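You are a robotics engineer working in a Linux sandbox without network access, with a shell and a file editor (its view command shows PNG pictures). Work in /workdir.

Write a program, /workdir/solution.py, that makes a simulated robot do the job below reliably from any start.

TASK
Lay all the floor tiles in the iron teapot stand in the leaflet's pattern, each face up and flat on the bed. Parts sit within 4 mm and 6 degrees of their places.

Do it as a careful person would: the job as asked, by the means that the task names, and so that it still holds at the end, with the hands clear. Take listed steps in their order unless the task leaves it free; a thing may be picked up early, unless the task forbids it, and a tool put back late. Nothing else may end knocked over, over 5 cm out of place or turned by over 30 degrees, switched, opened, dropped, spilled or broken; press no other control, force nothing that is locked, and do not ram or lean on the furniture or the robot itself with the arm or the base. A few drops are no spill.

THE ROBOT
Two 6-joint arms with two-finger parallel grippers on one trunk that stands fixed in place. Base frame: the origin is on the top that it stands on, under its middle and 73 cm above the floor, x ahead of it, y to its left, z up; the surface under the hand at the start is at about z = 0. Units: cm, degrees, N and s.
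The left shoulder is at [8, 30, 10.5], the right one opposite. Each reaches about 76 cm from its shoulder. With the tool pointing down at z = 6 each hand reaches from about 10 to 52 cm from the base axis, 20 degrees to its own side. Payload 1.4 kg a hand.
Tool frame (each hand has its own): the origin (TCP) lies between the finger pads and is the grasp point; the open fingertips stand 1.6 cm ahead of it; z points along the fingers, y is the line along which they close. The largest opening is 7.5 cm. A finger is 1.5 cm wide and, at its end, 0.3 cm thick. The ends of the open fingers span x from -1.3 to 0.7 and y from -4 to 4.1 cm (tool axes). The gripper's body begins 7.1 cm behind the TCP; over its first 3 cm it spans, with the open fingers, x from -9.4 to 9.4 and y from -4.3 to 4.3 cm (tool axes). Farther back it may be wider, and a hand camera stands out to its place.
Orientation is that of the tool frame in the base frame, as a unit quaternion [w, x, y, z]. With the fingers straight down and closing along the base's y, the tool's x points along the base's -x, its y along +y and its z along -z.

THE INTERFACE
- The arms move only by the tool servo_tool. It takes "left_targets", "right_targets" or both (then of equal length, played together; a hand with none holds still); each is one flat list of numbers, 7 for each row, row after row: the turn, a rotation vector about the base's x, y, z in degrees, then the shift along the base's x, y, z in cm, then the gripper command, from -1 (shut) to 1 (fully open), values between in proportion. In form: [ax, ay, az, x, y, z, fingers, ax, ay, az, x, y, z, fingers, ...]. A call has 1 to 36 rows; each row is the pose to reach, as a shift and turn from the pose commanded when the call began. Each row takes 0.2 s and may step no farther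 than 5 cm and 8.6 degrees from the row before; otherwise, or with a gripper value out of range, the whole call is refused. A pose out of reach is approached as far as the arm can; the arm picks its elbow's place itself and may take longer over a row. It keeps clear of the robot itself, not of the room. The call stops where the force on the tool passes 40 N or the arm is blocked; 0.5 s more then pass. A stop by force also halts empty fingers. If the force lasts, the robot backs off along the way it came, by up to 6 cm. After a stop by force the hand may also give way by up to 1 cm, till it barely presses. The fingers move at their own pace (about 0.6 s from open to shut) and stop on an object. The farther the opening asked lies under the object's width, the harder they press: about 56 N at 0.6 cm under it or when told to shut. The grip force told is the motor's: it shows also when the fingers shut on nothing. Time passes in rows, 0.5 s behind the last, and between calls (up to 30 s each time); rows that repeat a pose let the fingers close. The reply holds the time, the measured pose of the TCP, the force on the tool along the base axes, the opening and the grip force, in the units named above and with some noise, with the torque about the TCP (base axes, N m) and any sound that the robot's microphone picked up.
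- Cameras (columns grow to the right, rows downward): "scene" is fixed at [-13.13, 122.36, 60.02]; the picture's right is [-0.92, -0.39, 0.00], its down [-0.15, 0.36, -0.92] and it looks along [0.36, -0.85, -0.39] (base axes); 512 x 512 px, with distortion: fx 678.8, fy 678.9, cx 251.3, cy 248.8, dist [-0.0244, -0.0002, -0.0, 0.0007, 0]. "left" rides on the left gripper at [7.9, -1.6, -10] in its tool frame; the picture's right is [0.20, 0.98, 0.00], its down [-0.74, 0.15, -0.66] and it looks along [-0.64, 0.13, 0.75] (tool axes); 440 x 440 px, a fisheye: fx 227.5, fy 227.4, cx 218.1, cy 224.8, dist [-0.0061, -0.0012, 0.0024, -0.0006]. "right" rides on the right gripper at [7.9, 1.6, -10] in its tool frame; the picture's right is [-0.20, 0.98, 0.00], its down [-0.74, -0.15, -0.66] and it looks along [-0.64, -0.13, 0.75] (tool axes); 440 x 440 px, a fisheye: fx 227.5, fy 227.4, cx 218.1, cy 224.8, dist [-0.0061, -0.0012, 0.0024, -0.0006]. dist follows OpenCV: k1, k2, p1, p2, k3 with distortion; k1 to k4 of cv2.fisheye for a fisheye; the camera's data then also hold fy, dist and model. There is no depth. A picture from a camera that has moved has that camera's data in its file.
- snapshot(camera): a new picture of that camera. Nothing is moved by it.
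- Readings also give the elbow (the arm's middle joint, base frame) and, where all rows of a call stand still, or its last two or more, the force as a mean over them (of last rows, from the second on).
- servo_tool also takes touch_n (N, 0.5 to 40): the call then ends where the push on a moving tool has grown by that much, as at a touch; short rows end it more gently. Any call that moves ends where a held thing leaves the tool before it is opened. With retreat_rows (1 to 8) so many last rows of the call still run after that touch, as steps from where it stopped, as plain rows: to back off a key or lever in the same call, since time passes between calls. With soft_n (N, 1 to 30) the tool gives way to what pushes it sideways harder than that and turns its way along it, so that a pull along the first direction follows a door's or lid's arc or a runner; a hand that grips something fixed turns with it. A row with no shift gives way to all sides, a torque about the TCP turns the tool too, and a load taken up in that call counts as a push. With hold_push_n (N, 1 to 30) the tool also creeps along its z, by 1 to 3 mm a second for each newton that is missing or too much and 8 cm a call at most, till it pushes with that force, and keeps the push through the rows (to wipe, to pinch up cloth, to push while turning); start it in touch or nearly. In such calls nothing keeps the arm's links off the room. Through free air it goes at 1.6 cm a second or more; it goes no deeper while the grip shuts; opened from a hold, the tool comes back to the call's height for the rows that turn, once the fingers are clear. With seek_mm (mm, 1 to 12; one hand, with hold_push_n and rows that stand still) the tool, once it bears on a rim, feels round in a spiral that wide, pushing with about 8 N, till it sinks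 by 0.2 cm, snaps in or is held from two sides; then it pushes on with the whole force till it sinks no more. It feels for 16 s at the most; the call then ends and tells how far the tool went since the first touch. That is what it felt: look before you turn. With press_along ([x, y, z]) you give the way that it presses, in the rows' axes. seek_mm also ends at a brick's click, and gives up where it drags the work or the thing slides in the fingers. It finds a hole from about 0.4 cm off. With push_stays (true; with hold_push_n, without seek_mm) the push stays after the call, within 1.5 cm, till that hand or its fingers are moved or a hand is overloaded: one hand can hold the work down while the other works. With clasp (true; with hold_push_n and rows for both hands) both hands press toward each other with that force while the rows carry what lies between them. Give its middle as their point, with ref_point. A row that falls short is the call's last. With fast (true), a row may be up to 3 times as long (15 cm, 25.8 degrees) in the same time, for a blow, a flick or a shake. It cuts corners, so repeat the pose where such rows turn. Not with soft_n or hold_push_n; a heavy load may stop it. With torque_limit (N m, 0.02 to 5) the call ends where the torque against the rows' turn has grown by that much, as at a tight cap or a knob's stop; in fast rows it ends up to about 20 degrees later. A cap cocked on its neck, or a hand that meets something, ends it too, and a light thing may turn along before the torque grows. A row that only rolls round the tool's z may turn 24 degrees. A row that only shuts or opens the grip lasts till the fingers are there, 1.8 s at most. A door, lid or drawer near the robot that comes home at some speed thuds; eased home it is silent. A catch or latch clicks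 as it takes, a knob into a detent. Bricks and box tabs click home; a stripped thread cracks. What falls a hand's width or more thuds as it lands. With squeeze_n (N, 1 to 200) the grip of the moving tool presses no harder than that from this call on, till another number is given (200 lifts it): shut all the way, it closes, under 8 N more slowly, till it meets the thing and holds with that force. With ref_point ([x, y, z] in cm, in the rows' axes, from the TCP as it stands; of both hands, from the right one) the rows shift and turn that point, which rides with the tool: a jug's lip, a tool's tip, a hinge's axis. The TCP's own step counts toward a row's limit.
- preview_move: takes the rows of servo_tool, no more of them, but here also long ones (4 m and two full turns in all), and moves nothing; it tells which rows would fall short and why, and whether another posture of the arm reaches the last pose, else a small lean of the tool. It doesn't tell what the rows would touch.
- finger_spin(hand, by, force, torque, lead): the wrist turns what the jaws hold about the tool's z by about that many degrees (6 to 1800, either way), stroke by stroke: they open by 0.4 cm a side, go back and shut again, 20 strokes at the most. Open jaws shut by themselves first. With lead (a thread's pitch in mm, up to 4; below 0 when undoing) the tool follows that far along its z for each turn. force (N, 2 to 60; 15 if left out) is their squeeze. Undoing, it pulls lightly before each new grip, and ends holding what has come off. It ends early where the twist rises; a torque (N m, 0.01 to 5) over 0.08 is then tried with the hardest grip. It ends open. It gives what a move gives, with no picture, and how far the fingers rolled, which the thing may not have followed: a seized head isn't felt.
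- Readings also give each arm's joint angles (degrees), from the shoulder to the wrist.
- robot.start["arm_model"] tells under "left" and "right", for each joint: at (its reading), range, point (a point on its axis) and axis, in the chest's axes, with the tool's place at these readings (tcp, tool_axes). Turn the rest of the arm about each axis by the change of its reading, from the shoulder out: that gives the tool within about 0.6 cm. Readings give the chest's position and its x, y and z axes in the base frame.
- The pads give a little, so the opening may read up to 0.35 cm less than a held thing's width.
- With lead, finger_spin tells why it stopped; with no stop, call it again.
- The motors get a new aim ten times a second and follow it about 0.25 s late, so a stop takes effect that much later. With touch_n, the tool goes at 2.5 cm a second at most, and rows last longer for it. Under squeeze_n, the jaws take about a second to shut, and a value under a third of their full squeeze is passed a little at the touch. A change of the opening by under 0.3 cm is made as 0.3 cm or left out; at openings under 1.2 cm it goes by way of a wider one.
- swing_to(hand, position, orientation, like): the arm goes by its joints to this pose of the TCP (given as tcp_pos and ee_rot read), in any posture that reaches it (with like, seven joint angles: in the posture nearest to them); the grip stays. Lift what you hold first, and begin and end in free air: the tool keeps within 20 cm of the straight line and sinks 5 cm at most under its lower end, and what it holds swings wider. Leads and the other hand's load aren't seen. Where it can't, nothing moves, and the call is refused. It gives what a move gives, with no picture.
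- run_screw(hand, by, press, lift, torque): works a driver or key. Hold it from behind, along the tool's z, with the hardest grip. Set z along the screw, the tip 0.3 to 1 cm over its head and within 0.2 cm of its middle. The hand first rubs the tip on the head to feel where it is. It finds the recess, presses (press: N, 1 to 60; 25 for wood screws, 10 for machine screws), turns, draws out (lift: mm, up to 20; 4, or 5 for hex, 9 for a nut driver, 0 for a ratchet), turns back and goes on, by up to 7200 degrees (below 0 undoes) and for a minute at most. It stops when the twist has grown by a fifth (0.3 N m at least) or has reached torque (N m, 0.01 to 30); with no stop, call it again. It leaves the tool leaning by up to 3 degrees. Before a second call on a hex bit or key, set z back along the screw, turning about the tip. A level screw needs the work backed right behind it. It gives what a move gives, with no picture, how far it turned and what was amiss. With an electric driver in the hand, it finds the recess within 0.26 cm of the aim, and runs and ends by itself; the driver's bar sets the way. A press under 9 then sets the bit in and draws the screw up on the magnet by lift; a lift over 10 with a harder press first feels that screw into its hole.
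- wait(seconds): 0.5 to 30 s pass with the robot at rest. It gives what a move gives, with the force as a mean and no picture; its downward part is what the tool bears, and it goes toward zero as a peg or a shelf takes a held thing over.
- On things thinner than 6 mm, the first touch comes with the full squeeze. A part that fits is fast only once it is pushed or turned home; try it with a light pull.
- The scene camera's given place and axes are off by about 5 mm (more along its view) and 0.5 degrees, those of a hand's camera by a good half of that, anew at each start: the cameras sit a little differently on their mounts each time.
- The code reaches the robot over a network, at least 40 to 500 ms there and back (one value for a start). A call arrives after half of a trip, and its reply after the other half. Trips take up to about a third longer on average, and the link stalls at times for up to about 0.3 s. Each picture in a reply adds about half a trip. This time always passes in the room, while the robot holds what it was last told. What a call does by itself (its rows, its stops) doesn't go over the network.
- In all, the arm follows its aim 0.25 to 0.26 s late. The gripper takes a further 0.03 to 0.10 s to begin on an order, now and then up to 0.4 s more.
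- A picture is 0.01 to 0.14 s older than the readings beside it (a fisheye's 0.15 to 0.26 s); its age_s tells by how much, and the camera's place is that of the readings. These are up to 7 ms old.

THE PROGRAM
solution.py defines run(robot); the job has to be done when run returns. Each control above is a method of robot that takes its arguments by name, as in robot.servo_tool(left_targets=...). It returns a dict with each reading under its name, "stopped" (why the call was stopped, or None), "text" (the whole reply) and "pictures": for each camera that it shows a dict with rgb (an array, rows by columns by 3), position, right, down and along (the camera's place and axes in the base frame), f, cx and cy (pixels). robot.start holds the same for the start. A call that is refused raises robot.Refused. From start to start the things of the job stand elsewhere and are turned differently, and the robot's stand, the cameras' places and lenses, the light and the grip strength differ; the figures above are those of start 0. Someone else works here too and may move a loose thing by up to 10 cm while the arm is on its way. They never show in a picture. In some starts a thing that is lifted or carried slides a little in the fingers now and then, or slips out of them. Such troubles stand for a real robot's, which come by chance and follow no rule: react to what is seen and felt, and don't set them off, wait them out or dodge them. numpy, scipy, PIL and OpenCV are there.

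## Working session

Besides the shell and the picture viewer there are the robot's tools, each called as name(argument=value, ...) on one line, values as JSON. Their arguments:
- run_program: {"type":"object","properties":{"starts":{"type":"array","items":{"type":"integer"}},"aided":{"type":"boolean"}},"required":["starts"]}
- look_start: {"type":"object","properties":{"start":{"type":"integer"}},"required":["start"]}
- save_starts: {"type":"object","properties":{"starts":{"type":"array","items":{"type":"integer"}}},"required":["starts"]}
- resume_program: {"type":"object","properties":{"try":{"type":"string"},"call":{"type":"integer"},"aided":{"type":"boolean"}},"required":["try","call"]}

Start 0 reads:
t: 0.0
left_tcp_pos: [39.8, 29.39, 11.41]
left_ee_rot: [-0.006, -0.003, 1.0, -0.006]
left_wrist_force: [-0.1, -0.3, -0.9]
left_wrist_torque: [-0.03, -0.02, -0.02]
left_gripper_width: 7.49
left_grasp_force: 0.0
left_joint angles: [0.6, 25.3, 0.0, 76.1, 79.3, 89.3, 0.9]
left_elbow: [19.29, 29.9, 34.4]
right_tcp_pos: [39.74, -29.42, 12.16]
right_ee_rot: [-0.011, 0.004, 1.0, 0.006]
right_wrist_force: [-0.5, 0.2, -0.3]
right_wrist_torque: [0.0, 0.0, 0.02]
right_gripper_width: 7.49
right_grasp_force: 0.1
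right_joint angles: [0.5, 25.9, 0.0, 73.7, 81.8, 89.3, 0.9]
right_elbow: [19.51, -29.92, 34.3]
chest position: [0.01, -0.01, 10.48]
chest axes: [[1.0, 0.0, 0.0], [0.0, 1.0, 0.0], [0.0, 0.0, 1.0]]
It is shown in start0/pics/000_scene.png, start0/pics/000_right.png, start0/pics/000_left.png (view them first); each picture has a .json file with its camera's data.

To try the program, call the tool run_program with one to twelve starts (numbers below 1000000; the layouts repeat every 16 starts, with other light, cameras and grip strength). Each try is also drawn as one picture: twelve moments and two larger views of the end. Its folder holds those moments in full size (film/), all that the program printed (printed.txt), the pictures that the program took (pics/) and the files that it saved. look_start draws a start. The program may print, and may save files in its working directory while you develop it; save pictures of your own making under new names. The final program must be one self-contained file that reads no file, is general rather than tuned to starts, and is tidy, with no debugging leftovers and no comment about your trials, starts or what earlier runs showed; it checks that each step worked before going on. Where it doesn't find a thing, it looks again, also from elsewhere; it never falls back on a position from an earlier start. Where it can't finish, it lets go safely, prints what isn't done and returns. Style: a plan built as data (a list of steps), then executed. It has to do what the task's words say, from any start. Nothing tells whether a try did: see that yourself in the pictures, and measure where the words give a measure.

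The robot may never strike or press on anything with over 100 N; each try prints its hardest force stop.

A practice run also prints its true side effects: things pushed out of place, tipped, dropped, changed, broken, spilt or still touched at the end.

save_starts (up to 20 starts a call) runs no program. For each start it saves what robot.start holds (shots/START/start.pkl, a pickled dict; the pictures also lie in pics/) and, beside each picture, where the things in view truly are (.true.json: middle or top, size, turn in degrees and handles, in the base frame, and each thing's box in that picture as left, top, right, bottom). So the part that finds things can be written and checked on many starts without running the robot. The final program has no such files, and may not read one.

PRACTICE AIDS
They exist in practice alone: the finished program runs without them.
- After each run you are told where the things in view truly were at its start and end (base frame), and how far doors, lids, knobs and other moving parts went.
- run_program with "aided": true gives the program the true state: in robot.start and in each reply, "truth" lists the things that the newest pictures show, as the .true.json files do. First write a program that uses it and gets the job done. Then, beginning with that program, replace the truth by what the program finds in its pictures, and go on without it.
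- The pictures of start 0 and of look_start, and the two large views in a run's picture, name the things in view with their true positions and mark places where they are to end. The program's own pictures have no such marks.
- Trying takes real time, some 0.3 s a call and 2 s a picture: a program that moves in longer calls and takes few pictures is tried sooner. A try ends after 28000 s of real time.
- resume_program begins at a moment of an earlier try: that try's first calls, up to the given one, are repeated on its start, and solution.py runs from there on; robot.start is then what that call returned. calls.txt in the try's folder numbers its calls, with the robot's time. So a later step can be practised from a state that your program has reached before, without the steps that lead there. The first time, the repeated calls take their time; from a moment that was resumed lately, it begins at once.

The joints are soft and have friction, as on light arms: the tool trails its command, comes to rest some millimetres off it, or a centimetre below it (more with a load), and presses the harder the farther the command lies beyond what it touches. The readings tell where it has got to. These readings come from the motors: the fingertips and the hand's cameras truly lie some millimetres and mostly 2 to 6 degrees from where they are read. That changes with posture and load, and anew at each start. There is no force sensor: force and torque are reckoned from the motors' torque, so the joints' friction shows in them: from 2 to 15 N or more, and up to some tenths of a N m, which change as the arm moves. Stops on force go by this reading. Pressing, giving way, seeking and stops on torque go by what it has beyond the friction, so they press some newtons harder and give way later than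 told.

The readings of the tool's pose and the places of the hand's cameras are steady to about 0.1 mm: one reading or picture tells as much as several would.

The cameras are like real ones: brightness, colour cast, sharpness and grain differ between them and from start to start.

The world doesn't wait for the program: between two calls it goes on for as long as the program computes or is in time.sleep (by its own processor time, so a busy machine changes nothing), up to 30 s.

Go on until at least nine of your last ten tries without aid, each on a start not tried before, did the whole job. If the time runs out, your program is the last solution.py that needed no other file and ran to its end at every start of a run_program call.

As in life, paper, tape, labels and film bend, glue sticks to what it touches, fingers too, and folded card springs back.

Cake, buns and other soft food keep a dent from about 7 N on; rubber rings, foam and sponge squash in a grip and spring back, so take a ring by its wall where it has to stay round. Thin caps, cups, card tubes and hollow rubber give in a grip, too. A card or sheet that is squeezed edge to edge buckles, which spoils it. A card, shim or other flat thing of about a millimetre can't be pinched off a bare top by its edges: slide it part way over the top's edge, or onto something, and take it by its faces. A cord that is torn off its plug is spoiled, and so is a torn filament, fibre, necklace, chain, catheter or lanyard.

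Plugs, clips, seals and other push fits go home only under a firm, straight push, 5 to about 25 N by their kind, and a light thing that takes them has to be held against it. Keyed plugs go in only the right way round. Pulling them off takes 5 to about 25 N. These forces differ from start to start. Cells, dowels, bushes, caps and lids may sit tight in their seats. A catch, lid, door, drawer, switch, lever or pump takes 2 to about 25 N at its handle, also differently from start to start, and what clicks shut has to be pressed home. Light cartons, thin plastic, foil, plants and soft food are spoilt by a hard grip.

```bash
cd /workdir; ls -laR . | head -50; cat start0/pics/*.json; nproc; python3 -c "import cv2, scipy, numpy; print(cv2.__version__, scipy.__version__, numpy.__version__)"
```

```text
.:
total 16
drwxr-xr-x  4 agent agent 4096 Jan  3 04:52 .
drwxr-xr-x 22 root  root  4096 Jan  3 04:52 ..
drwxr-xr-x  2 agent agent 4096 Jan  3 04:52 pics
drwxr-xr-x  3 agent agent 4096 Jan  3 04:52 start0

./pics:
total 8
drwxr-xr-x 2 agent agent 4096 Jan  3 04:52 .
drwxr-xr-x 4 agent agent 4096 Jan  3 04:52 ..

./start0:
total 12
drwxr-xr-x 3 agent agent 4096 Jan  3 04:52 .
drwxr-xr-x 4 agent agent 4096 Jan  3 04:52 ..
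drwxr-xr-x 2 agent agent 4096 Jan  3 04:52 pics

./start0/pics:
total 876
drwxr-xr-x 2 agent agent   4096 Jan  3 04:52 .
drwxr-xr-x 3 agent agent   4096 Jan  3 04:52 ..
-rw-r--r-- 1 agent agent    272 Jan  1  1970 000_left.json
-rw-r--r-- 1 agent agent 251641 Jan  1  1970 000_left.png
-rw-r--r-- 1 agent agent    275 Jan  1  1970 000_right.json
-rw-r--r-- 1 agent agent 266822 Jan  1  1970 000_right.png
-rw-r--r-- 1 agent agent    274 Jan  1  1970 000_scene.json
-rw-r--r-- 1 agent agent 349986 Jan  1  1970 000_scene.png
{"position": [32.05, 27.77, 21.48], "right": [-0.2072, 0.9783, -0.009], "down": [0.7456, 0.1638, 0.646], "along": [0.6334, 0.1272, -0.7633], "f": 227.5, "cx": 218.1, "cy": 224.8, "fy": 227.4, "dist": [-0.0061, -0.0012, 0.0024, -0.0006], "model": "fisheye", "age_s": 0.224}{"position": [32.22, -27.71, 22.27], "right": [0.2096, 0.9778, 0.0072], "down": [0.7518, -0.1659, 0.6383], "along": [0.6252, -0.1283, -0.7698], "f": 227.5, "cx": 218.1, "cy": 224.8, "fy": 227.4, "dist": [-0.0061, -0.0012, 0.0024, -0.0006], "model": "fisheye", "age_s": 0.204}{"position": [-13.13, 122.36, 60.02], "right": [-0.9207, -0.3903, 0.0], "down": [-0.1533, 0.3616, -0.9197], "along": [0.359, -0.8467, -0.3927], "f": 678.8, "cx": 251.3, "cy": 248.8, "fy": 678.9, "dist": [-0.0244, -0.0002, -0.0, 0.0007, 0], "model": "radial", "age_s": 0.087}2
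4.12.0 1.16.1 2.3.5
```

View /workdir/start0/pics/000_scene.png

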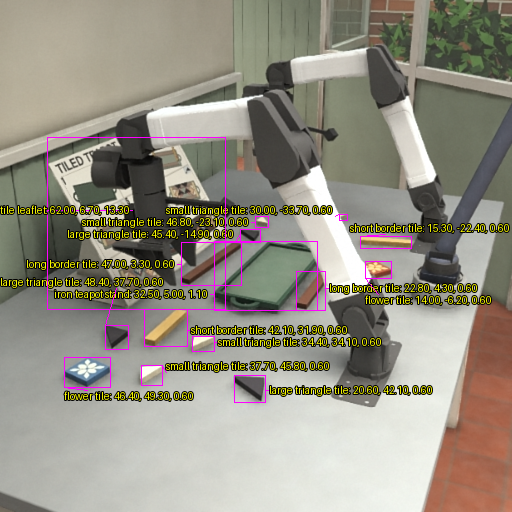

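View /workdir/start0/pics/000_right.png

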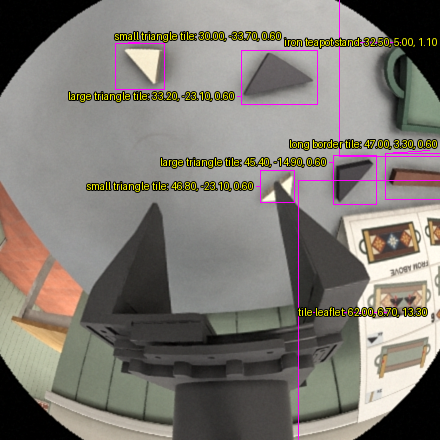

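View /workdir/start0/pics/000_left.png

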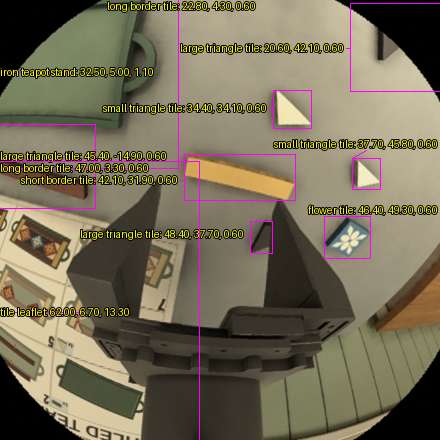

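save_starts(starts=[0,1,2,3,4,5,6,7,8,9,10,11,12,13,14,15])

```text
shots/0: start.pkl, pics/000_scene.true.json, pics/000_right.true.json, pics/000_left.true.json
start 1: the simulator could not run this start; take another
shots/2: start.pkl, pics/000_scene.true.json, pics/000_right.true.json, pics/000_left.true.json
shots/3: start.pkl, pics/000_scene.true.json, pics/000_right.true.json, pics/000_left.true.json
shots/4: start.pkl, pics/000_scene.true.json, pics/000_right.true.json, pics/000_left.true.json
shots/5: start.pkl, pics/000_scene.true.json, pics/000_right.true.json, pics/000_left.true.json
shots/6: start.pkl, pics/000_scene.true.json, pics/000_right.true.json, pics/000_left.true.json
shots/7: start.pkl, pics/000_scene.true.json, pics/000_right.true.json, pics/000_left.true.json
shots/8: start.pkl, pics/000_scene.true.json, pics/000_right.true.json, pics/000_left.true.json
shots/9: start.pkl, pics/000_scene.true.json, pics/000_right.true.json, pics/000_left.true.json
shots/10: start.pkl, pics/000_scene.true.json, pics/000_right.true.json, pics/000_left.true.json
shots/11: start.pkl, pics/000_scene.true.json, pics/000_right.true.json, pics/000_left.true.json
shots/12: start.pkl, pics/000_scene.true.json, pics/000_right.true.json, pics/000_left.true.json
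shots/13: start.pkl, pics/000_scene.true.json, pics/000_right.true.json, pics/000_left.true.json
shots/14: start.pkl, pics/000_scene.true.json, pics/000_right.true.json, pics/000_left.true.json
shots/15: start.pkl, pics/000_scene.true.json, pics/000_right.true.json, pics/000_left.true.json
```

look_start(start=1)

```text
start 1: the simulator could not run this start; take another
```

```bash
cd /workdir; ls -R shots/0; cat shots/0/pics/000_scene.true.json; echo; python3 -c "
import pickle
d=pickle.load(open('shots/0/start.pkl','rb'))
for k,v in d.items():
    if k=='pictures':
        for c,p in v.items(): print(c,{a:(b if a!='rgb' else b.shape) for a,b in p.items()})
    else: print(k,repr(v))
"
```

```text
shots/0:
pics
start.pkl

shots/0/pics:
000_left.json
000_left.png
000_left.true.json
000_right.json
000_right.png
000_right.true.json
000_scene.json
000_scene.png
000_scene.true.json
{"time_s": 0.0, "things": [{"name": "iron teapot stand", "centre": [32.5, 5.0, 1.1], "size": [32.9, 13.3, 2.1], "yaw": -90.0, "tilt": 0, "foot_top_z": [0.0, 2.1], "box": [214, 241, 317, 310]}, {"name": "long border tile", "centre": [47.0, 3.3, 0.6], "size": [21.5, 2.1, 1.2], "yaw": -95.0, "tilt": 0, "foot_top_z": [0.0, 1.2], "box": [181, 242, 241, 285]}, {"name": "long border tile", "centre": [22.8, 4.3, 0.6], "size": [21.5, 2.1, 1.2], "yaw": 91.0, "tilt": 0, "foot_top_z": [0.0, 1.2], "box": [296, 271, 325, 310]}, {"name": "short border tile", "centre": [42.1, 31.9, 0.6], "size": [11.5, 2.1, 1.2], "yaw": 90.0, "tilt": 0, "foot_top_z": [0.0, 1.2], "box": [144, 309, 187, 346]}, {"name": "short border tile", "centre": [15.3, -22.4, 0.6], "size": [11.5, 2.1, 1.2], "yaw": -167.0, "tilt": 0, "foot_top_z": [0.0, 1.2], "box": [360, 236, 411, 248]}, {"name": "small triangle tile", "centre":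 [34.4, 34.1, 0.6], "size": [4.6, 2.4, 1.2], "yaw": -115.0, "tilt": 0, "foot_top_z": [0.0, 1.2], "box": [192, 336, 214, 351]}, {"name": "small triangle tile", "centre": [37.7, 45.8, 0.6], "size": [4.6, 2.4, 1.2], "yaw": -105.0, "tilt": 0, "foot_top_z": [0.0, 1.2], "box": [141, 365, 162, 385]}, {"name": "small triangle tile", "centre": [46.8, -23.1, 0.6], "size": [4.6, 2.4, 1.2], "yaw": -51.0, "tilt": 0, "foot_top_z": [0.0, 1.2], "box": [255, 216, 268, 227]}, {"name": "small triangle tile", "centre": [30.0, -33.7, 0.6], "size": [4.6, 2.4, 1.2], "yaw": 24.0, "tilt": 0, "foot_top_z": [0.0, 1.2], "box": [339, 214, 347, 220]}, {"name": "large triangle tile", "centre": [48.4, 37.7, 0.6], "size": [6.7, 3.4, 1.2], "yaw": 133.0, "tilt": 0, "foot_top_z": [0.0, 1.2], "box": [105, 325, 128, 349]}, {"name": "large triangle tile", "centre": [20.6, 42.1, 0.6], "size": [6.7, 3.4, 1.2], "yaw": 152.0, "tilt": 0, "foot_top_z": [0.0, 1.2], "box": [234, 375, 265, 402]}, {"name": "large triangle tile", "centre": [45.4, -14.9, 0.6], "size": [6.7, 3.4, 1.2], "yaw": 143.0, "tilt": 0, "foot_top_z": [0.0, 1.2], "box": [240, 229, 260, 242]}, {"name": "large triangle tile", "centre": [33.2, -23.1, 0.6], "size": [6.7, 3.4, 1.2], "yaw": 99.0, "tilt": 0, "foot_top_z": [0.0, 1.2]}, {"name": "flower tile", "centre": [14.0, -6.2, 0.6], "size": [5.0, 5.0, 1.2], "yaw": -127.0, "tilt": 0, "foot_top_z": [0.0, 1.2], "box": [365, 261, 391, 278]}, {"name": "flower tile", "centre": [46.4, 49.3, 0.6], "size": [5.0, 5.0, 1.2], "yaw": -11.0, "tilt": 0, "foot_top_z": [0.0, 1.2], "box": [64, 357, 110, 387]}, {"name": "tile leaflet", "centre": [62.0, 6.7, 13.3], "size": [42.0, 19.3, 26.5], "yaw": -91.0, "tilt": 0, "foot_top_z": [0.0, 26.5], "box": [47, 137, 225, 309]}]}
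stopped None
text 't: 0.0\nleft_tcp_pos: [39.8, 29.39, 11.41]\nleft_ee_rot: [-0.006, -0.003, 1.0, -0.006]\nleft_wrist_force: [-0.1, -0.3, -0.9]\nleft_wrist_torque: [-0.03, -0.02, -0.02]\nleft_gripper_width: 7.49\nleft_grasp_force: 0.0\nleft_joint angles: [0.6, 25.3, 0.0, 76.1, 79.3, 89.3, 0.9]\nleft_elbow: [19.29, 29.9, 34.4]\nright_tcp_pos: [39.74, -29.42, 12.16]\nright_ee_rot: [-0.011, 0.004, 1.0, 0.006]\nright_wrist_force: [-0.5, 0.2, -0.3]\nright_wrist_torque: [0.0, 0.0, 0.02]\nright_gripper_width: 7.49\nright_grasp_force: 0.1\nright_joint angles: [0.5, 25.9, 0.0, 73.7, 81.8, 89.3, 0.9]\nright_elbow: [19.51, -29.92, 34.3]\nchest position: [0.01, -0.01, 10.48]\nchest axes: [[1.0, 0.0, 0.0], [0.0, 1.0, 0.0], [0.0, 0.0, 1.0]]'
t 0.0
left_tcp_pos [39.8, 29.39, 11.41]
left_ee_rot [-0.006, -0.003, 1.0, -0.006]
left_wrist_force [-0.1, -0.3, -0.9]
left_wrist_torque [-0.03, -0.02, -0.02]
left_gripper_width 7.49
left_grasp_force 0.0
left_joint angles [0.6, 25.3, 0.0, 76.1, 79.3, 89.3, 0.9]
left_elbow [19.29, 29.9, 34.4]
right_tcp_pos [39.74, -29.42, 12.16]
right_ee_rot [-0.011, 0.004, 1.0, 0.006]
right_wrist_force [-0.5, 0.2, -0.3]
right_wrist_torque [0.0, 0.0, 0.02]
right_gripper_width 7.49
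right_grasp_force 0.1
right_joint angles [0.5, 25.9, 0.0, 73.7, 81.8, 89.3, 0.9]
right_elbow [19.51, -29.92, 34.3]
chest position [0.01, -0.01, 10.48]
chest axes [[1.0, 0.0, 0.0], [0.0, 1.0, 0.0], [0.0, 0.0, 1.0]]
scene {'position': array([-13.13, 122.36,  60.02]), 'right': array([-0.9207, -0.3903,  0.    ]), 'down': array([-0.1533,  0.3616, -0.9197]), 'along': array([ 0.359 , -0.8467, -0.3927]), 'f': 678.8, 'cx': 251.3, 'cy': 248.8, 'fy': 678.9, 'dist': array([-0.0244, -0.0002, -0.    ,  0.0007,  0.    ]), 'model': 'radial', 'age_s': 0.087, 'rgb': (512, 512, 3)}
right {'position': array([ 32.22, -27.71,  22.27]), 'right': array([0.2096, 0.9778, 0.0072]), 'down': array([ 0.7518, -0.1659,  0.6383]), 'along': array([ 0.6252, -0.1283, -0.7698]), 'f': 227.5, 'cx': 218.1, 'cy': 224.8, 'fy': 227.4, 'dist': array([-0.0061, -0.0012,  0.0024, -0.0006]), 'model': 'fisheye', 'age_s': 0.204, 'rgb': (440, 440, 3)}
left {'position': array([32.05, 27.77, 21.48]), 'right': array([-0.2072,  0.9783, -0.009 ]), 'down': array([0.7456, 0.1638, 0.646 ]), 'along': array([ 0.6334,  0.1272, -0.7633]), 'f': 227.5, 'cx': 218.1, 'cy': 224.8, 'fy': 227.4, 'dist': array([-0.0061, -0.0012,  0.0024, -0.0006]), 'model': 'fisheye', 'age_s': 0.224, 'rgb': (440, 440, 3)}
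arm_model {'left': {'at': [0.58, 25.34, 0.0, 76.1, 79.3, 89.31, 0.86], 'range': [[-148.0, 173.0], [-88.0, 118.0], [0.0, 0.0], [2.0, 175.0], [-88.0, 88.0], [2.0, 178.0], [-118.0, 118.0]], 'point': [[6.0, 30.0, -4.09], [8.0, 29.98, 0.0], [8.0, 29.98, 0.0], [19.3, 29.86, 23.86], [44.5, 29.61, 24.89], [48.35, 29.57, 17.43], [44.36, 29.57, 13.96]], 'axis': [[0.0, 0.0, -1.0], [0.0102, 0.9999, 0.0], [0.0, 0.0, 0.0], [0.0102, 0.9999, 0.0], [0.0102, 0.9999, 0.0], [0.9999, -0.0102, -0.0129], [0.013, 0.0118, 0.9998]], 'slides': [False, False, False, False, False, False, False], 'tcp': [39.79, 29.39, 0.92], 'tool_axes': [[-0.9999, -0.0048, 0.0131], [-0.0049, 0.9999, -0.0118], [-0.013, -0.0118, -0.9998]]}, 'right': {'at': [0.52, 25.91, 0.0, 73.66, 81.75, 89.32, 0.87], 'range': [[-148.0, 173.0], [-88.0, 118.0], [0.0, 0.0], [2.0, 175.0], [-88.0, 88.0], [2.0, 178.0], [-118.0, 118.0]], 'point': [[6.0, -30.0, -4.09], [8.0, -29.98, 0.0], [8.0, -29.98, 0.0], [19.53, -29.87, 23.75], [44.69, -29.65, 25.6], [48.47, -29.62, 18.11], [44.44, -29.61, 14.67]], 'axis': [[0.0, 0.0, 1.0], [-0.0091, 1.0, 0.0], [0.0, 0.0, 0.0], [-0.0091, 1.0, 0.0], [-0.0091, 1.0, 0.0], [-0.9997, -0.0091, 0.0229], [-0.0231, 0.0117, -0.9997]], 'slides': [False, False, False, False, False, False, False], 'tcp': [39.74, -29.43, 1.68], 'tool_axes': [[-0.9997, 0.0061, 0.0231], [0.0064, 0.9999, 0.0116], [-0.0231, 0.0117, -0.9997]]}}
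```

```bash
cd /workdir; mkdir -p v; cat > lib0.py <<'E'
import pickle, json, numpy as np, cv2
def load(s):
    d=pickle.load(open(f'shots/{s}/start.pkl','rb'))
    t={}
    allt=[]
    for c in ['scene','left','right']:
        for th in json.load(open(f'shots/{s}/pics/000_{c}.true.json'))['things']:
            key=(th['name'],tuple(th.get('centre',th.get('top'))))
            if key not in t: t[key]=th; allt.append(th)
    return d,allt
E
python3 -c "
from lib0 import *
S=[0,2,3,4,5,6,7,8,9,10,11,12,13,14,15]
for s in S:
    d,t=load(s)
    print('---',s,d['scene']['position'],d['scene']['f'],d['left']['f'],d['left_tcp_pos'],d['right_tcp_pos'])
    for th in sorted(t,key=lambda x:x['name']): print('  ',th['name'],th['centre'],th['size'],th['yaw'],th['tilt'], {k:v for k,v in th.items() if k not in ['name','centre','size','yaw','tilt','box','foot_top_z']} or '')
for i in range(0,15,4):
    ims=[load(s)[0]['scene']['rgb'] for s in S[i:i+4]]
    while len(ims)<4: ims.append(ims[0]*0)
    im=np.vstack([np.hstack(ims[:2]),np.hstack(ims[2:])])
    cv2.imwrite(f'v/sc{i//4}.png',cv2.resize(im[...,::-1],None,fx=1.5,fy=1.5,interpolation=cv2.INTER_CUBIC))
"
```

```text
Traceback (most recent call last):
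  File "<string>", line 6, in <module>
    print('---',s,d['scene']['position'],d['scene']['f'],d['left']['f'],d['left_tcp_pos'],d['right_tcp_pos'])
                  ~^^^^^^^^^
KeyError: 'scene'
```

```bash
cd /workdir; 
python3 -c "
from lib0 import *
S=[0,2,3,4,5,6,7,8,9,10,11,12,13,14,15]
for s in S:
    d,t=load(s); P=d['pictures']
    print('---',s,P['scene']['position'],P['scene']['f'],P['left']['f'],d['left_tcp_pos'],d['right_tcp_pos'])
    for th in sorted(t,key=lambda x:x['name']): print('  ',th['name'][:12],th['centre'],th['size'],th['yaw'],th['tilt'], {k:v for k,v in th.items() if k not in ['name','centre','size','yaw','tilt','box','foot_top_z']} or '')
for i in range(0,15,4):
    ims=[load(s)[0]['pictures']['scene']['rgb'] for s in S[i:i+4]]
    while len(ims)<4: ims.append(ims[0]*0)
    im=np.vstack([np.hstack(ims[:2]),np.hstack(ims[2:])])
    cv2.imwrite(f'v/sc{i//4}.png',cv2.resize(im[...,::-1],None,fx=1.5,fy=1.5,interpolation=cv2.INTER_CUBIC))
"
```

```text
--- 0 [-13.13 122.36  60.02] 678.8 227.5 [39.8, 29.39, 11.41] [39.74, -29.42, 12.16]
   flower tile [14.0, -6.2, 0.6] [5.0, 5.0, 1.2] -127.0 0 
   flower tile [46.4, 49.3, 0.6] [5.0, 5.0, 1.2] -11.0 0 
   iron teapot  [32.5, 5.0, 1.1] [32.9, 13.3, 2.1] -90.0 0 
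   large triang [48.4, 37.7, 0.6] [6.7, 3.4, 1.2] 133.0 0 
   large triang [20.6, 42.1, 0.6] [6.7, 3.4, 1.2] 152.0 0 
   large triang [45.4, -14.9, 0.6] [6.7, 3.4, 1.2] 143.0 0 
   large triang [33.2, -23.1, 0.6] [6.7, 3.4, 1.2] 99.0 0 
   long border  [47.0, 3.3, 0.6] [21.5, 2.1, 1.2] -95.0 0 
   long border  [22.8, 4.3, 0.6] [21.5, 2.1, 1.2] 91.0 0 
   short border [42.1, 31.9, 0.6] [11.5, 2.1, 1.2] 90.0 0 
   short border [15.3, -22.4, 0.6] [11.5, 2.1, 1.2] -167.0 0 
   small triang [34.4, 34.1, 0.6] [4.6, 2.4, 1.2] -115.0 0 
   small triang [37.7, 45.8, 0.6] [4.6, 2.4, 1.2] -105.0 0 
   small triang [46.8, -23.1, 0.6] [4.6, 2.4, 1.2] -51.0 0 
   small triang [30.0, -33.7, 0.6] [4.6, 2.4, 1.2] 24.0 0 
   tile leaflet [62.0, 6.7, 13.3] [42.0, 19.3, 26.5] -91.0 0 
--- 2 [ 60.88 113.22  56.01] 414.1 227.5 [39.81, 29.45, 11.17] [39.86, -29.5, 12.14]
   flower tile [77.4, 42.2, 0.6] [5.0, 5.0, 1.2] 115.0 0 
   flower tile [22.6, -5.1, 0.6] [5.0, 5.0, 1.2] -62.0 0 
   flower tile [70.2, 35.7, 0.6] [5.0, 5.0, 1.2] 119.0 0 
   iron teapot  [42.0, 17.2, 1.1] [32.9, 13.3, 2.1] -134.0 0 
   large triang [49.4, 60.0, 0.6] [6.7, 3.4, 1.2] 17.0 0 
   large triang [34.0, 47.0, 0.6] [6.7, 3.4, 1.2] 15.0 0 
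   large triang [18.3, 25.6, 0.6] [6.7, 3.4, 1.2] 147.0 0 
   long border  [55.2, 15.5, 0.6] [21.5, 2.1, 1.2] -135.0 0 
   long border  [32.0, 22.4, 0.6] [21.5, 2.1, 1.2] 44.0 0 
   short border [44.2, 40.3, 0.6] [11.5, 2.1, 1.2] -42.0 0 
   short border [28.7, -21.6, 0.6] [11.5, 2.1, 1.2] -156.0 0 
   small triang [59.3, 37.5, 0.6] [4.6, 2.4, 1.2] 122.0 0 
   small triang [79.0, 23.8, 0.6] [4.6, 2.4, 1.2] 122.0 0 
   small triang [18.0, -21.3, 0.6] [4.6, 2.4, 1.2] 29.0 0 
   small triang [17.2, 1.6, 0.6] [4.6, 2.4, 1.2] -150.0 0 
   tile leaflet [63.9, -0.7, 13.3] [42.0, 19.3, 26.5] -131.0 0 
--- 3 [-44.15  18.64  50.47] 392.5 227.5 [39.78, 29.39, 11.44] [39.73, -29.48, 12.15]
   flower tile [36.6, 17.2, 0.6] [5.0, 5.0, 1.2] -44.0 0 
   flower tile [42.9, -49.6, 0.6] [5.0, 5.0, 1.2] -128.0 0 
   flower tile [15.5, 15.7, 0.6] [5.0, 5.0, 1.2] 22.0 0 
   iron teapot  [40.0, -14.8, 1.1] [32.9, 13.3, 2.1] -39.0 0 
   large triang [29.5, 6.5, 0.6] [6.7, 3.4, 1.2] -132.0 0 
   large triang [30.5, -26.0, 0.6] [6.7, 3.4, 1.2] -88.0 0 
   large triang [75.8, -22.0, 0.6] [6.7, 3.4, 1.2] -39.0 0 
   large triang [64.0, -28.0, 0.6] [6.7, 3.4, 1.2] 12.0 0 
   long border  [53.2, -10.4, 0.6] [21.5, 2.1, 1.2] -45.0 0 
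   long border  [34.6, -39.3, 0.6] [21.5, 2.1, 1.2] -163.0 0 
   short border [16.0, -18.0, 0.6] [11.5, 2.1, 1.2] 153.0 0 
   short border [59.7, -42.5, 0.6] [11.5, 2.1, 1.2] -153.0 0 
   small triang [8.0, 5.4, 0.6] [4.6, 2.4, 1.2] 70.0 0 
   small triang [15.2, 2.6, 0.6] [4.6, 2.4, 1.2] -27.0 0 
   small triang [67.3, -35.1, 0.6] [4.6, 2.4, 1.2] 128.0 0 
   small triang [68.8, -46.5, 0.6] [4.6, 2.4, 1.2] -110.0 0 
--- 4 [  54.19 -185.2    66.29] 678.8 227.5 [38.73, 22.05, 11.91] [39.83, -29.43, 12.18]
   flower tile [36.0, 8.8, 0.6] [5.0, 5.0, 1.2] 115.0 0 
   flower tile [38.0, -37.5, 0.6] [5.0, 5.0, 1.2] -14.0 0 
   flower tile [9.0, 3.2, 0.6] [5.0, 5.0, 1.2] 147.0 0 
   iron teapot  [39.9, -21.1, 1.1] [32.9, 13.3, 2.1] -45.0 0 
   large triang [13.2, -22.9, 0.6] [6.7, 3.4, 1.2] -153.0 0 
   large triang [7.1, -10.4, 0.6] [6.7, 3.4, 1.2] 20.0 0 
   large triang [73.7, -32.4, 0.6] [6.7, 3.4, 1.2] -28.0 0 
   large triang [51.8, -51.9, 0.6] [6.7, 3.4, 1.2] 12.0 0 
   long border  [49.0, -15.6, 0.6] [21.5, 2.1, 1.2] 139.0 0 
   long border  [35.7, -49.0, 0.6] [21.5, 2.1, 1.2] -29.0 0 
   short border [24.2, 10.5, 0.6] [11.5, 2.1, 1.2] -170.0 0 
   short border [57.6, -41.3, 0.6] [11.5, 2.1, 1.2] 100.0 0 
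   small triang [20.3, -27.3, 0.6] [4.6, 2.4, 1.2] -173.0 0 
   small triang [21.8, -0.5, 0.6] [4.6, 2.4, 1.2] -156.0 0 
   small triang [46.4, -46.8, 0.6] [4.6, 2.4, 1.2] -70.0 0 
   small triang [32.5, -31.0, 0.6] [4.6, 2.4, 1.2] 88.0 0 
--- 5 [-49.34 -98.69  45.77] 393.5 227.5 [39.71, 29.42, 11.4] [39.75, -29.46, 12.16]
   flower tile [50.1, -6.8, 0.6] [5.0, 5.0, 1.2] 92.0 0 
   flower tile [10.2, -45.8, 0.6] [5.0, 5.0, 1.2] -79.0 0 
   flower tile [30.5, 3.4, 0.6] [5.0, 5.0, 1.2] -60.0 0 
   iron teapot  [28.9, -34.5, 1.1] [32.9, 13.3, 2.1] -88.0 0 
   large triang [35.9, -10.9, 0.6] [6.7, 3.4, 1.2] 129.0 0 
   large triang [43.8, 0.1, 0.6] [6.7, 3.4, 1.2] 7.0 0 
   large triang [44.7, -54.3, 0.6] [6.7, 3.4, 1.2] 14.0 0 
   large triang [22.1, -69.8, 0.6] [6.7, 3.4, 1.2] -107.0 0 
   long border  [42.6, -39.0, 0.6] [21.5, 2.1, 1.2] -70.0 0 
   long border  [18.2, -25.3, 0.6] [21.5, 2.1, 1.2] -92.0 0 
   short border [10.9, -4.2, 0.6] [11.5, 2.1, 1.2] 69.0 0 
   short border [45.5, -72.2, 0.6] [11.5, 2.1, 1.2] 91.0 0 
   small triang [9.2, -15.5, 0.6] [4.6, 2.4, 1.2] -132.0 0 
   small triang [23.0, -1.6, 0.6] [4.6, 2.4, 1.2] 97.0 0 
   small triang [23.1, -57.6, 0.6] [4.6, 2.4, 1.2] 104.0 0 
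   small triang [55.5, -65.3, 0.6] [4.6, 2.4, 1.2] 104.0 0 
--- 6 [-8.68 35.37 97.02] 565.0 227.5 [39.8, 29.36, 11.4] [39.8, -29.46, 12.15]
   flower tile [9.5, -4.9, 0.6] [5.0, 5.0, 1.2] -90.0 0 
   flower tile [44.2, -28.1, 0.6] [5.0, 5.0, 1.2] -152.0 0 
   flower tile [39.1, 29.2, 0.6] [5.0, 5.0, 1.2] -139.0 0 
   iron teapot  [32.5, -15.0, 1.1] [32.9, 13.3, 2.1] -90.0 0 
   large triang [47.2, 13.3, 0.6] [6.7, 3.4, 1.2] -114.0 0 
   large triang [6.6, 15.9, 0.6] [6.7, 3.4, 1.2] 152.0 0 
   large triang [52.0, -40.1, 0.6] [6.7, 3.4, 1.2] 4.0 0 
   large triang [35.4, -42.8, 0.6] [6.7, 3.4, 1.2] -93.0 0 
   long border  [45.2, -11.5, 0.6] [21.5, 2.1, 1.2] -83.0 0 
   long border  [21.1, -16.4, 0.6] [21.5, 2.1, 1.2] -101.0 0 
   short border [28.0, 12.1, 0.6] [11.5, 2.1, 1.2] 36.0 0 
   short border [56.0, -48.7, 0.6] [11.5, 2.1, 1.2] 152.0 0 
   small triang [16.5, 8.4, 0.6] [4.6, 2.4, 1.2] 85.0 0 
   small triang [40.0, 4.9, 0.6] [4.6, 2.4, 1.2] 160.0 0 
   small triang [42.2, -42.2, 0.6] [4.6, 2.4, 1.2] 91.0 0 
   small triang [17.2, -37.9, 0.6] [4.6, 2.4, 1.2] -88.0 0 
--- 7 [  67.88 -116.63   46.95] 459.9 227.5 [38.74, 22.0, 11.47] [18.69, -63.04, 11.71]
   flower tile [23.9, -8.7, 0.6] [5.0, 5.0, 1.2] -152.0 0 
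   flower tile [69.8, -35.5, 0.6] [5.0, 5.0, 1.2] -157.0 0 
   flower tile [12.0, 3.0, 0.6] [5.0, 5.0, 1.2] 154.0 0 
   iron teapot  [39.9, -22.7, 1.1] [32.9, 13.3, 2.1] -45.0 0 
   large triang [32.2, 12.5, 0.6] [6.7, 3.4, 1.2] 150.0 0 
   large triang [23.1, -35.3, 0.6] [6.7, 3.4, 1.2] -76.0 0 
   large triang [48.2, -49.4, 0.6] [6.7, 3.4, 1.2] 0.0 0 
   large triang [45.8, -63.1, 0.6] [6.7, 3.4, 1.2] 39.0 0 
   long border  [45.3, -13.7, 0.6] [21.5, 2.1, 1.2] -41.0 0 
   long border  [37.1, -35.7, 0.6] [21.5, 2.1, 1.2] -53.0 0 
   short border [10.4, -9.8, 0.6] [11.5, 2.1, 1.2] 53.0 0 
   short border [60.4, -43.1, 0.6] [11.5, 2.1, 1.2] -80.0 0 
   small triang [30.1, -0.4, 0.6] [4.6, 2.4, 1.2] 14.0 0 
   small triang [19.0, -14.3, 0.6] [4.6, 2.4, 1.2] 106.0 0 
   small triang [55.0, -56.2, 0.6] [4.6, 2.4, 1.2] 56.0 0 
   small triang [35.3, -50.9, 0.6] [4.6, 2.4, 1.2] 94.0 0 
--- 8 [  -7.95 -121.8    48.34] 426.6 227.5 [39.74, 29.44, 12.66] [39.85, -29.51, 12.56]
   flower tile [18.8, -28.0, 0.6] [5.0, 5.0, 1.2] -64.0 0 
   flower tile [18.3, -37.3, 0.6] [5.0, 5.0, 1.2] -146.0 0 
   flower tile [22.8, 9.8, 0.6] [5.0, 5.0, 1.2] -90.0 0 
   iron teapot  [32.5, -35.0, 1.1] [32.9, 13.3, 2.1] -90.0 0 
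   large triang [51.5, -2.3, 0.6] [6.7, 3.4, 1.2] -98.0 0 
   large triang [26.7, -2.1, 0.6] [6.7, 3.4, 1.2] 156.0 0 
   large triang [23.3, -63.0, 0.6] [6.7, 3.4, 1.2] 49.0 0 
   large triang [8.8, -68.9, 0.6] [6.7, 3.4, 1.2] -138.0 0 
   long border  [44.2, -38.4, 0.6] [21.5, 2.1, 1.2] -86.0 0 
   long border  [6.6, -44.7, 0.6] [21.5, 2.1, 1.2] 4.0 0 
   short border [34.3, -12.8, 0.6] [11.5, 2.1, 1.2] -34.0 0 
   short border [36.6, -73.7, 0.6] [11.5, 2.1, 1.2] 149.0 0 
   small triang [20.7, -15.2, 0.6] [4.6, 2.4, 1.2] -113.0 0 
   small triang [35.8, 0.6, 0.6] [4.6, 2.4, 1.2] 51.0 0 
   small triang [43.4, -56.3, 0.6] [4.6, 2.4, 1.2] -153.0 0 
   small triang [19.9, -51.4, 0.6] [4.6, 2.4, 1.2] -172.0 0 
--- 9 [ -59.87 -116.11   63.  ] 621.2 227.5 [39.78, 29.46, 11.39] [39.68, -29.46, 12.15]
   flower tile [27.9, 14.4, 0.6] [5.0, 5.0, 1.2] 20.0 0 
   flower tile [12.2, -41.7, 0.6] [5.0, 5.0, 1.2] -157.0 0 
   flower tile [0.6, -17.1, 0.6] [5.0, 5.0, 1.2] -33.0 0 
   iron teapot  [35.6, -23.7, 1.1] [32.9, 13.3, 2.1] -80.0 0 
   large triang [14.4, -4.2, 0.6] [6.7, 3.4, 1.2] -127.0 0 
   large triang [11.3, -14.7, 0.6] [6.7, 3.4, 1.2] -150.0 0 
   large triang [22.9, -52.6, 0.6] [6.7, 3.4, 1.2] -166.0 0 
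   large triang [41.8, -57.3, 0.6] [6.7, 3.4, 1.2] -90.0 0 
   long border  [48.2, -38.0, 0.6] [21.5, 2.1, 1.2] 90.0 0 
   long border  [20.5, -25.4, 0.6] [21.5, 2.1, 1.2] -86.0 0 
   short border [45.7, 15.7, 0.6] [11.5, 2.1, 1.2] 161.0 0 
   short border [35.6, -51.8, 0.6] [11.5, 2.1, 1.2] -89.0 0 
   small triang [49.6, 4.4, 0.6] [4.6, 2.4, 1.2] 91.0 0 
   small triang [24.4, 0.7, 0.6] [4.6, 2.4, 1.2] -13.0 0 
   small triang [24.9, -67.0, 0.6] [4.6, 2.4, 1.2] 142.0 0 
   tile leaflet [61.9, -20.9, 13.3] [42.0, 19.3, 26.5] -92.0 0 
--- 10 [-29.92  58.86  58.11] 419.1 227.5 [39.75, 29.4, 11.46] [39.68, -29.48, 12.17]
   flower tile [8.7, -15.6, 0.6] [5.0, 5.0, 1.2] -142.0 0 
   flower tile [40.8, -61.8, 0.6] [5.0, 5.0, 1.2] 149.0 0 
   flower tile [35.4, 6.0, 0.6] [5.0, 5.0, 1.2] -72.0 0 
   iron teapot  [31.5, -37.5, 1.1] [32.9, 13.3, 2.1] -89.0 0 
   large triang [29.1, -11.0, 0.6] [6.7, 3.4, 1.2] 65.0 0 
   large triang [27.0, 12.4, 0.6] [6.7, 3.4, 1.2] -164.0 0 
   large triang [52.3, -59.7, 0.6] [6.7, 3.4, 1.2] -117.0 0 
   large triang [18.6, -64.4, 0.6] [6.7, 3.4, 1.2] 60.0 0 
   long border  [45.7, -28.5, 0.6] [21.5, 2.1, 1.2] 94.0 0 
   long border  [20.2, -39.1, 0.6] [21.5, 2.1, 1.2] -87.0 0 
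   short border [12.1, 0.4, 0.6] [11.5, 2.1, 1.2] -36.0 0 
   short border [9.1, -48.2, 0.6] [11.5, 2.1, 1.2] 108.0 0 
   small triang [15.0, -35.8, 0.6] [4.6, 2.4, 1.2] -76.0 0 
   small triang [47.2, -11.9, 0.6] [4.6, 2.4, 1.2] 63.0 0 
   small triang [30.7, -67.9, 0.6] [4.6, 2.4, 1.2] 29.0 0 
   small triang [29.7, -59.6, 0.6] [4.6, 2.4, 1.2] 9.0 0 
--- 11 [-30.36  57.15  52.13] 414.1 227.5 [39.73, 29.35, 11.37] [39.79, -29.53, 12.16]
   flower tile [22.9, 9.6, 0.6] [5.0, 5.0, 1.2] -41.0 0 
   flower tile [13.7, -14.9, 0.6] [5.0, 5.0, 1.2] 97.0 0 
   flower tile [31.1, 6.4, 0.6] [5.0, 5.0, 1.2] -166.0 0 
   iron teapot  [33.3, -15.2, 1.1] [32.9, 13.3, 2.1] -90.0 0 
   large triang [47.9, 29.0, 0.6] [6.7, 3.4, 1.2] -77.0 0 
   large triang [36.3, 23.6, 0.6] [6.7, 3.4, 1.2] 142.0 0 
   large triang [41.2, -47.4, 0.6] [6.7, 3.4, 1.2] 5.0 0 
   large triang [22.7, -47.2, 0.6] [6.7, 3.4, 1.2] 135.0 0 
   long border  [45.7, -10.3, 0.6] [21.5, 2.1, 1.2] -93.0 0 
   long border  [12.2, 8.3, 0.6] [21.5, 2.1, 1.2] -86.0 0 
   short border [49.7, 12.5, 0.6] [11.5, 2.1, 1.2] 35.0 0 
   short border [45.9, -33.3, 0.6] [11.5, 2.1, 1.2] -101.0 0 
   small triang [38.4, 7.1, 0.6] [4.6, 2.4, 1.2] 31.0 0 
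   small triang [31.5, -38.4, 0.6] [4.6, 2.4, 1.2] -79.0 0 
   tile leaflet [61.8, -18.0, 13.3] [42.0, 19.3, 26.5] -90.0 0 
--- 12 [-65.44  78.52  54.46] 660.8 227.5 [39.72, 29.44, 11.43] [39.78, -29.55, 12.17]
   flower tile [51.7, 13.5, 0.6] [5.0, 5.0, 1.2] 146.0 0 
   flower tile [20.9, -30.8, 0.6] [5.0, 5.0, 1.2] 111.0 0 
   flower tile [36.3, 35.1, 0.6] [5.0, 5.0, 1.2] 49.0 0 
   iron teapot  [33.4, -6.0, 1.1] [32.9, 13.3, 2.1] -91.0 0 
   large triang [51.5, 26.5, 0.6] [6.7, 3.4, 1.2] 137.0 0 
   large triang [0.0, 20.6, 0.6] [6.7, 3.4, 1.2] 116.0 0 
   large triang [36.1, -47.3, 0.6] [6.7, 3.4, 1.2] -168.0 0 
   large triang [32.2, -36.0, 0.6] [6.7, 3.4, 1.2] 92.0 0 
   long border  [44.3, -4.6, 0.6] [21.5, 2.1, 1.2] -92.0 0 
   long border  [21.5, -12.9, 0.6] [21.5, 2.1, 1.2] -87.0 0 
   short border [31.9, 18.8, 0.6] [11.5, 2.1, 1.2] -1.0 0 
   short border [40.5, -31.2, 0.6] [11.5, 2.1, 1.2] -114.0 0 
   small triang [14.9, 3.3, 0.6] [4.6, 2.4, 1.2] 104.0 0 
   small triang [23.0, 37.5, 0.6] [4.6, 2.4, 1.2] 3.0 0 
   small triang [8.4, -0.6, 0.6] [4.6, 2.4, 1.2] 46.0 0 
   tile leaflet [58.1, -13.3, 13.3] [42.0, 19.3, 26.5] -88.0 0 
--- 13 [-76.45  38.61  57.97] 666.7 227.5 [39.77, 29.44, 11.34] [39.84, -29.43, 12.17]
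   flower tile [20.5, -4.5, 0.6] [5.0, 5.0, 1.2] -43.0 0 
   flower tile [66.6, -38.7, 0.6] [5.0, 5.0, 1.2] -43.0 0 
   flower tile [24.0, -18.0, 0.6] [5.0, 5.0, 1.2] 21.0 0 
   iron teapot  [40.3, -15.6, 1.1] [32.9, 13.3, 2.1] -47.0 0 
   large triang [6.6, -15.7, 0.6] [6.7, 3.4, 1.2] -103.0 0 
   large triang [10.8, 3.2, 0.6] [6.7, 3.4, 1.2] 137.0 0 
   large triang [41.0, -49.6, 0.6] [6.7, 3.4, 1.2] 60.0 0 
   large triang [57.3, -46.3, 0.6] [6.7, 3.4, 1.2] -42.0 0 
   long border  [55.5, -8.9, 0.6] [21.5, 2.1, 1.2] -45.0 0 
   long border  [31.0, -35.6, 0.6] [21.5, 2.1, 1.2] 128.0 0 
   short border [24.4, 5.3, 0.6] [11.5, 2.1, 1.2] 89.0 0 
   short border [35.9, -26.4, 0.6] [11.5, 2.1, 1.2] -48.0 0 
   small triang [20.8, 17.4, 0.6] [4.6, 2.4, 1.2] 71.0 0 
   small triang [37.4, 7.3, 0.6] [4.6, 2.4, 1.2] 97.0 0 
   small triang [60.1, -32.6, 0.6] [4.6, 2.4, 1.2] -159.0 0 
   small triang [63.4, -22.8, 0.6] [4.6, 2.4, 1.2] 63.0 0 
--- 14 [-44.27  -8.43  54.24] 395.0 227.5 [39.81, 29.34, 11.43] [39.81, -29.43, 12.16]
   flower tile [72.7, 40.4, 0.6] [5.0, 5.0, 1.2] -175.0 0 
   flower tile [17.4, 20.8, 0.6] [5.0, 5.0, 1.2] 131.0 0 
   flower tile [38.0, 55.4, 0.6] [5.0, 5.0, 1.2] 120.0 0 
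   iron teapot  [39.5, 16.5, 1.1] [32.9, 13.3, 2.1] -135.0 0 
   large triang [53.0, 49.9, 0.6] [6.7, 3.4, 1.2] 134.0 0 
   large triang [51.9, 34.0, 0.6] [6.7, 3.4, 1.2] -19.0 0 
   large triang [29.4, -7.7, 0.6] [6.7, 3.4, 1.2] -126.0 0 
   large triang [15.6, 5.5, 0.6] [6.7, 3.4, 1.2] 155.0 0 
   long border  [43.3, 3.7, 0.6] [21.5, 2.1, 1.2] -137.0 0 
   long border  [35.3, 33.1, 0.6] [21.5, 2.1, 1.2] -154.0 0 
   short border [75.0, 21.3, 0.6] [11.5, 2.1, 1.2] -56.0 0 
   short border [23.8, -2.7, 0.6] [11.5, 2.1, 1.2] -143.0 0 
   small triang [46.7, 43.8, 0.6] [4.6, 2.4, 1.2] 38.0 0 
   small triang [62.5, 40.2, 0.6] [4.6, 2.4, 1.2] 55.0 0 
   small triang [26.4, -22.3, 0.6] [4.6, 2.4, 1.2] 52.0 0 
   small triang [35.6, -12.2, 0.6] [4.6, 2.4, 1.2] -44.0 0 
--- 15 [-41.57  72.33  38.92] 394.7 227.5 [39.69, 29.45, 11.49] [39.85, -29.53, 12.18]
   flower tile [43.8, 47.7, 0.6] [5.0, 5.0, 1.2] -8.0 0 
   flower tile [25.3, -22.9, 0.6] [5.0, 5.0, 1.2] -138.0 0 
   flower tile [55.1, 35.6, 0.6] [5.0, 5.0, 1.2] 125.0 0 
   iron teapot  [32.5, 5.0, 1.1] [32.9, 13.3, 2.1] -90.0 0 
   large triang [55.0, 25.4, 0.6] [6.7, 3.4, 1.2] -147.0 0 
   large triang [13.0, 45.9, 0.6] [6.7, 3.4, 1.2] -92.0 0 
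   large triang [40.7, -25.5, 0.6] [6.7, 3.4, 1.2] -37.0 0 
   large triang [13.7, -18.3, 0.6] [6.7, 3.4, 1.2] 34.0 0 
   long border  [44.8, 10.3, 0.6] [21.5, 2.1, 1.2] -82.0 0 
   long border  [11.0, 0.7, 0.6] [21.5, 2.1, 1.2] -112.0 0 
   short border [37.0, 32.3, 0.6] [11.5, 2.1, 1.2] 105.0 0 
   short border [28.0, -15.2, 0.6] [11.5, 2.1, 1.2] -11.0 0 
   small triang [12.7, 16.5, 0.6] [4.6, 2.4, 1.2] 76.0 0 
   small triang [25.2, 26.2, 0.6] [4.6, 2.4, 1.2] -126.0 0 
   small triang [20.8, -4.4, 0.6] [4.6, 2.4, 1.2] -132.0 0 
   small triang [21.5, 11.7, 0.6] [4.6, 2.4, 1.2] -20.0 0 
```

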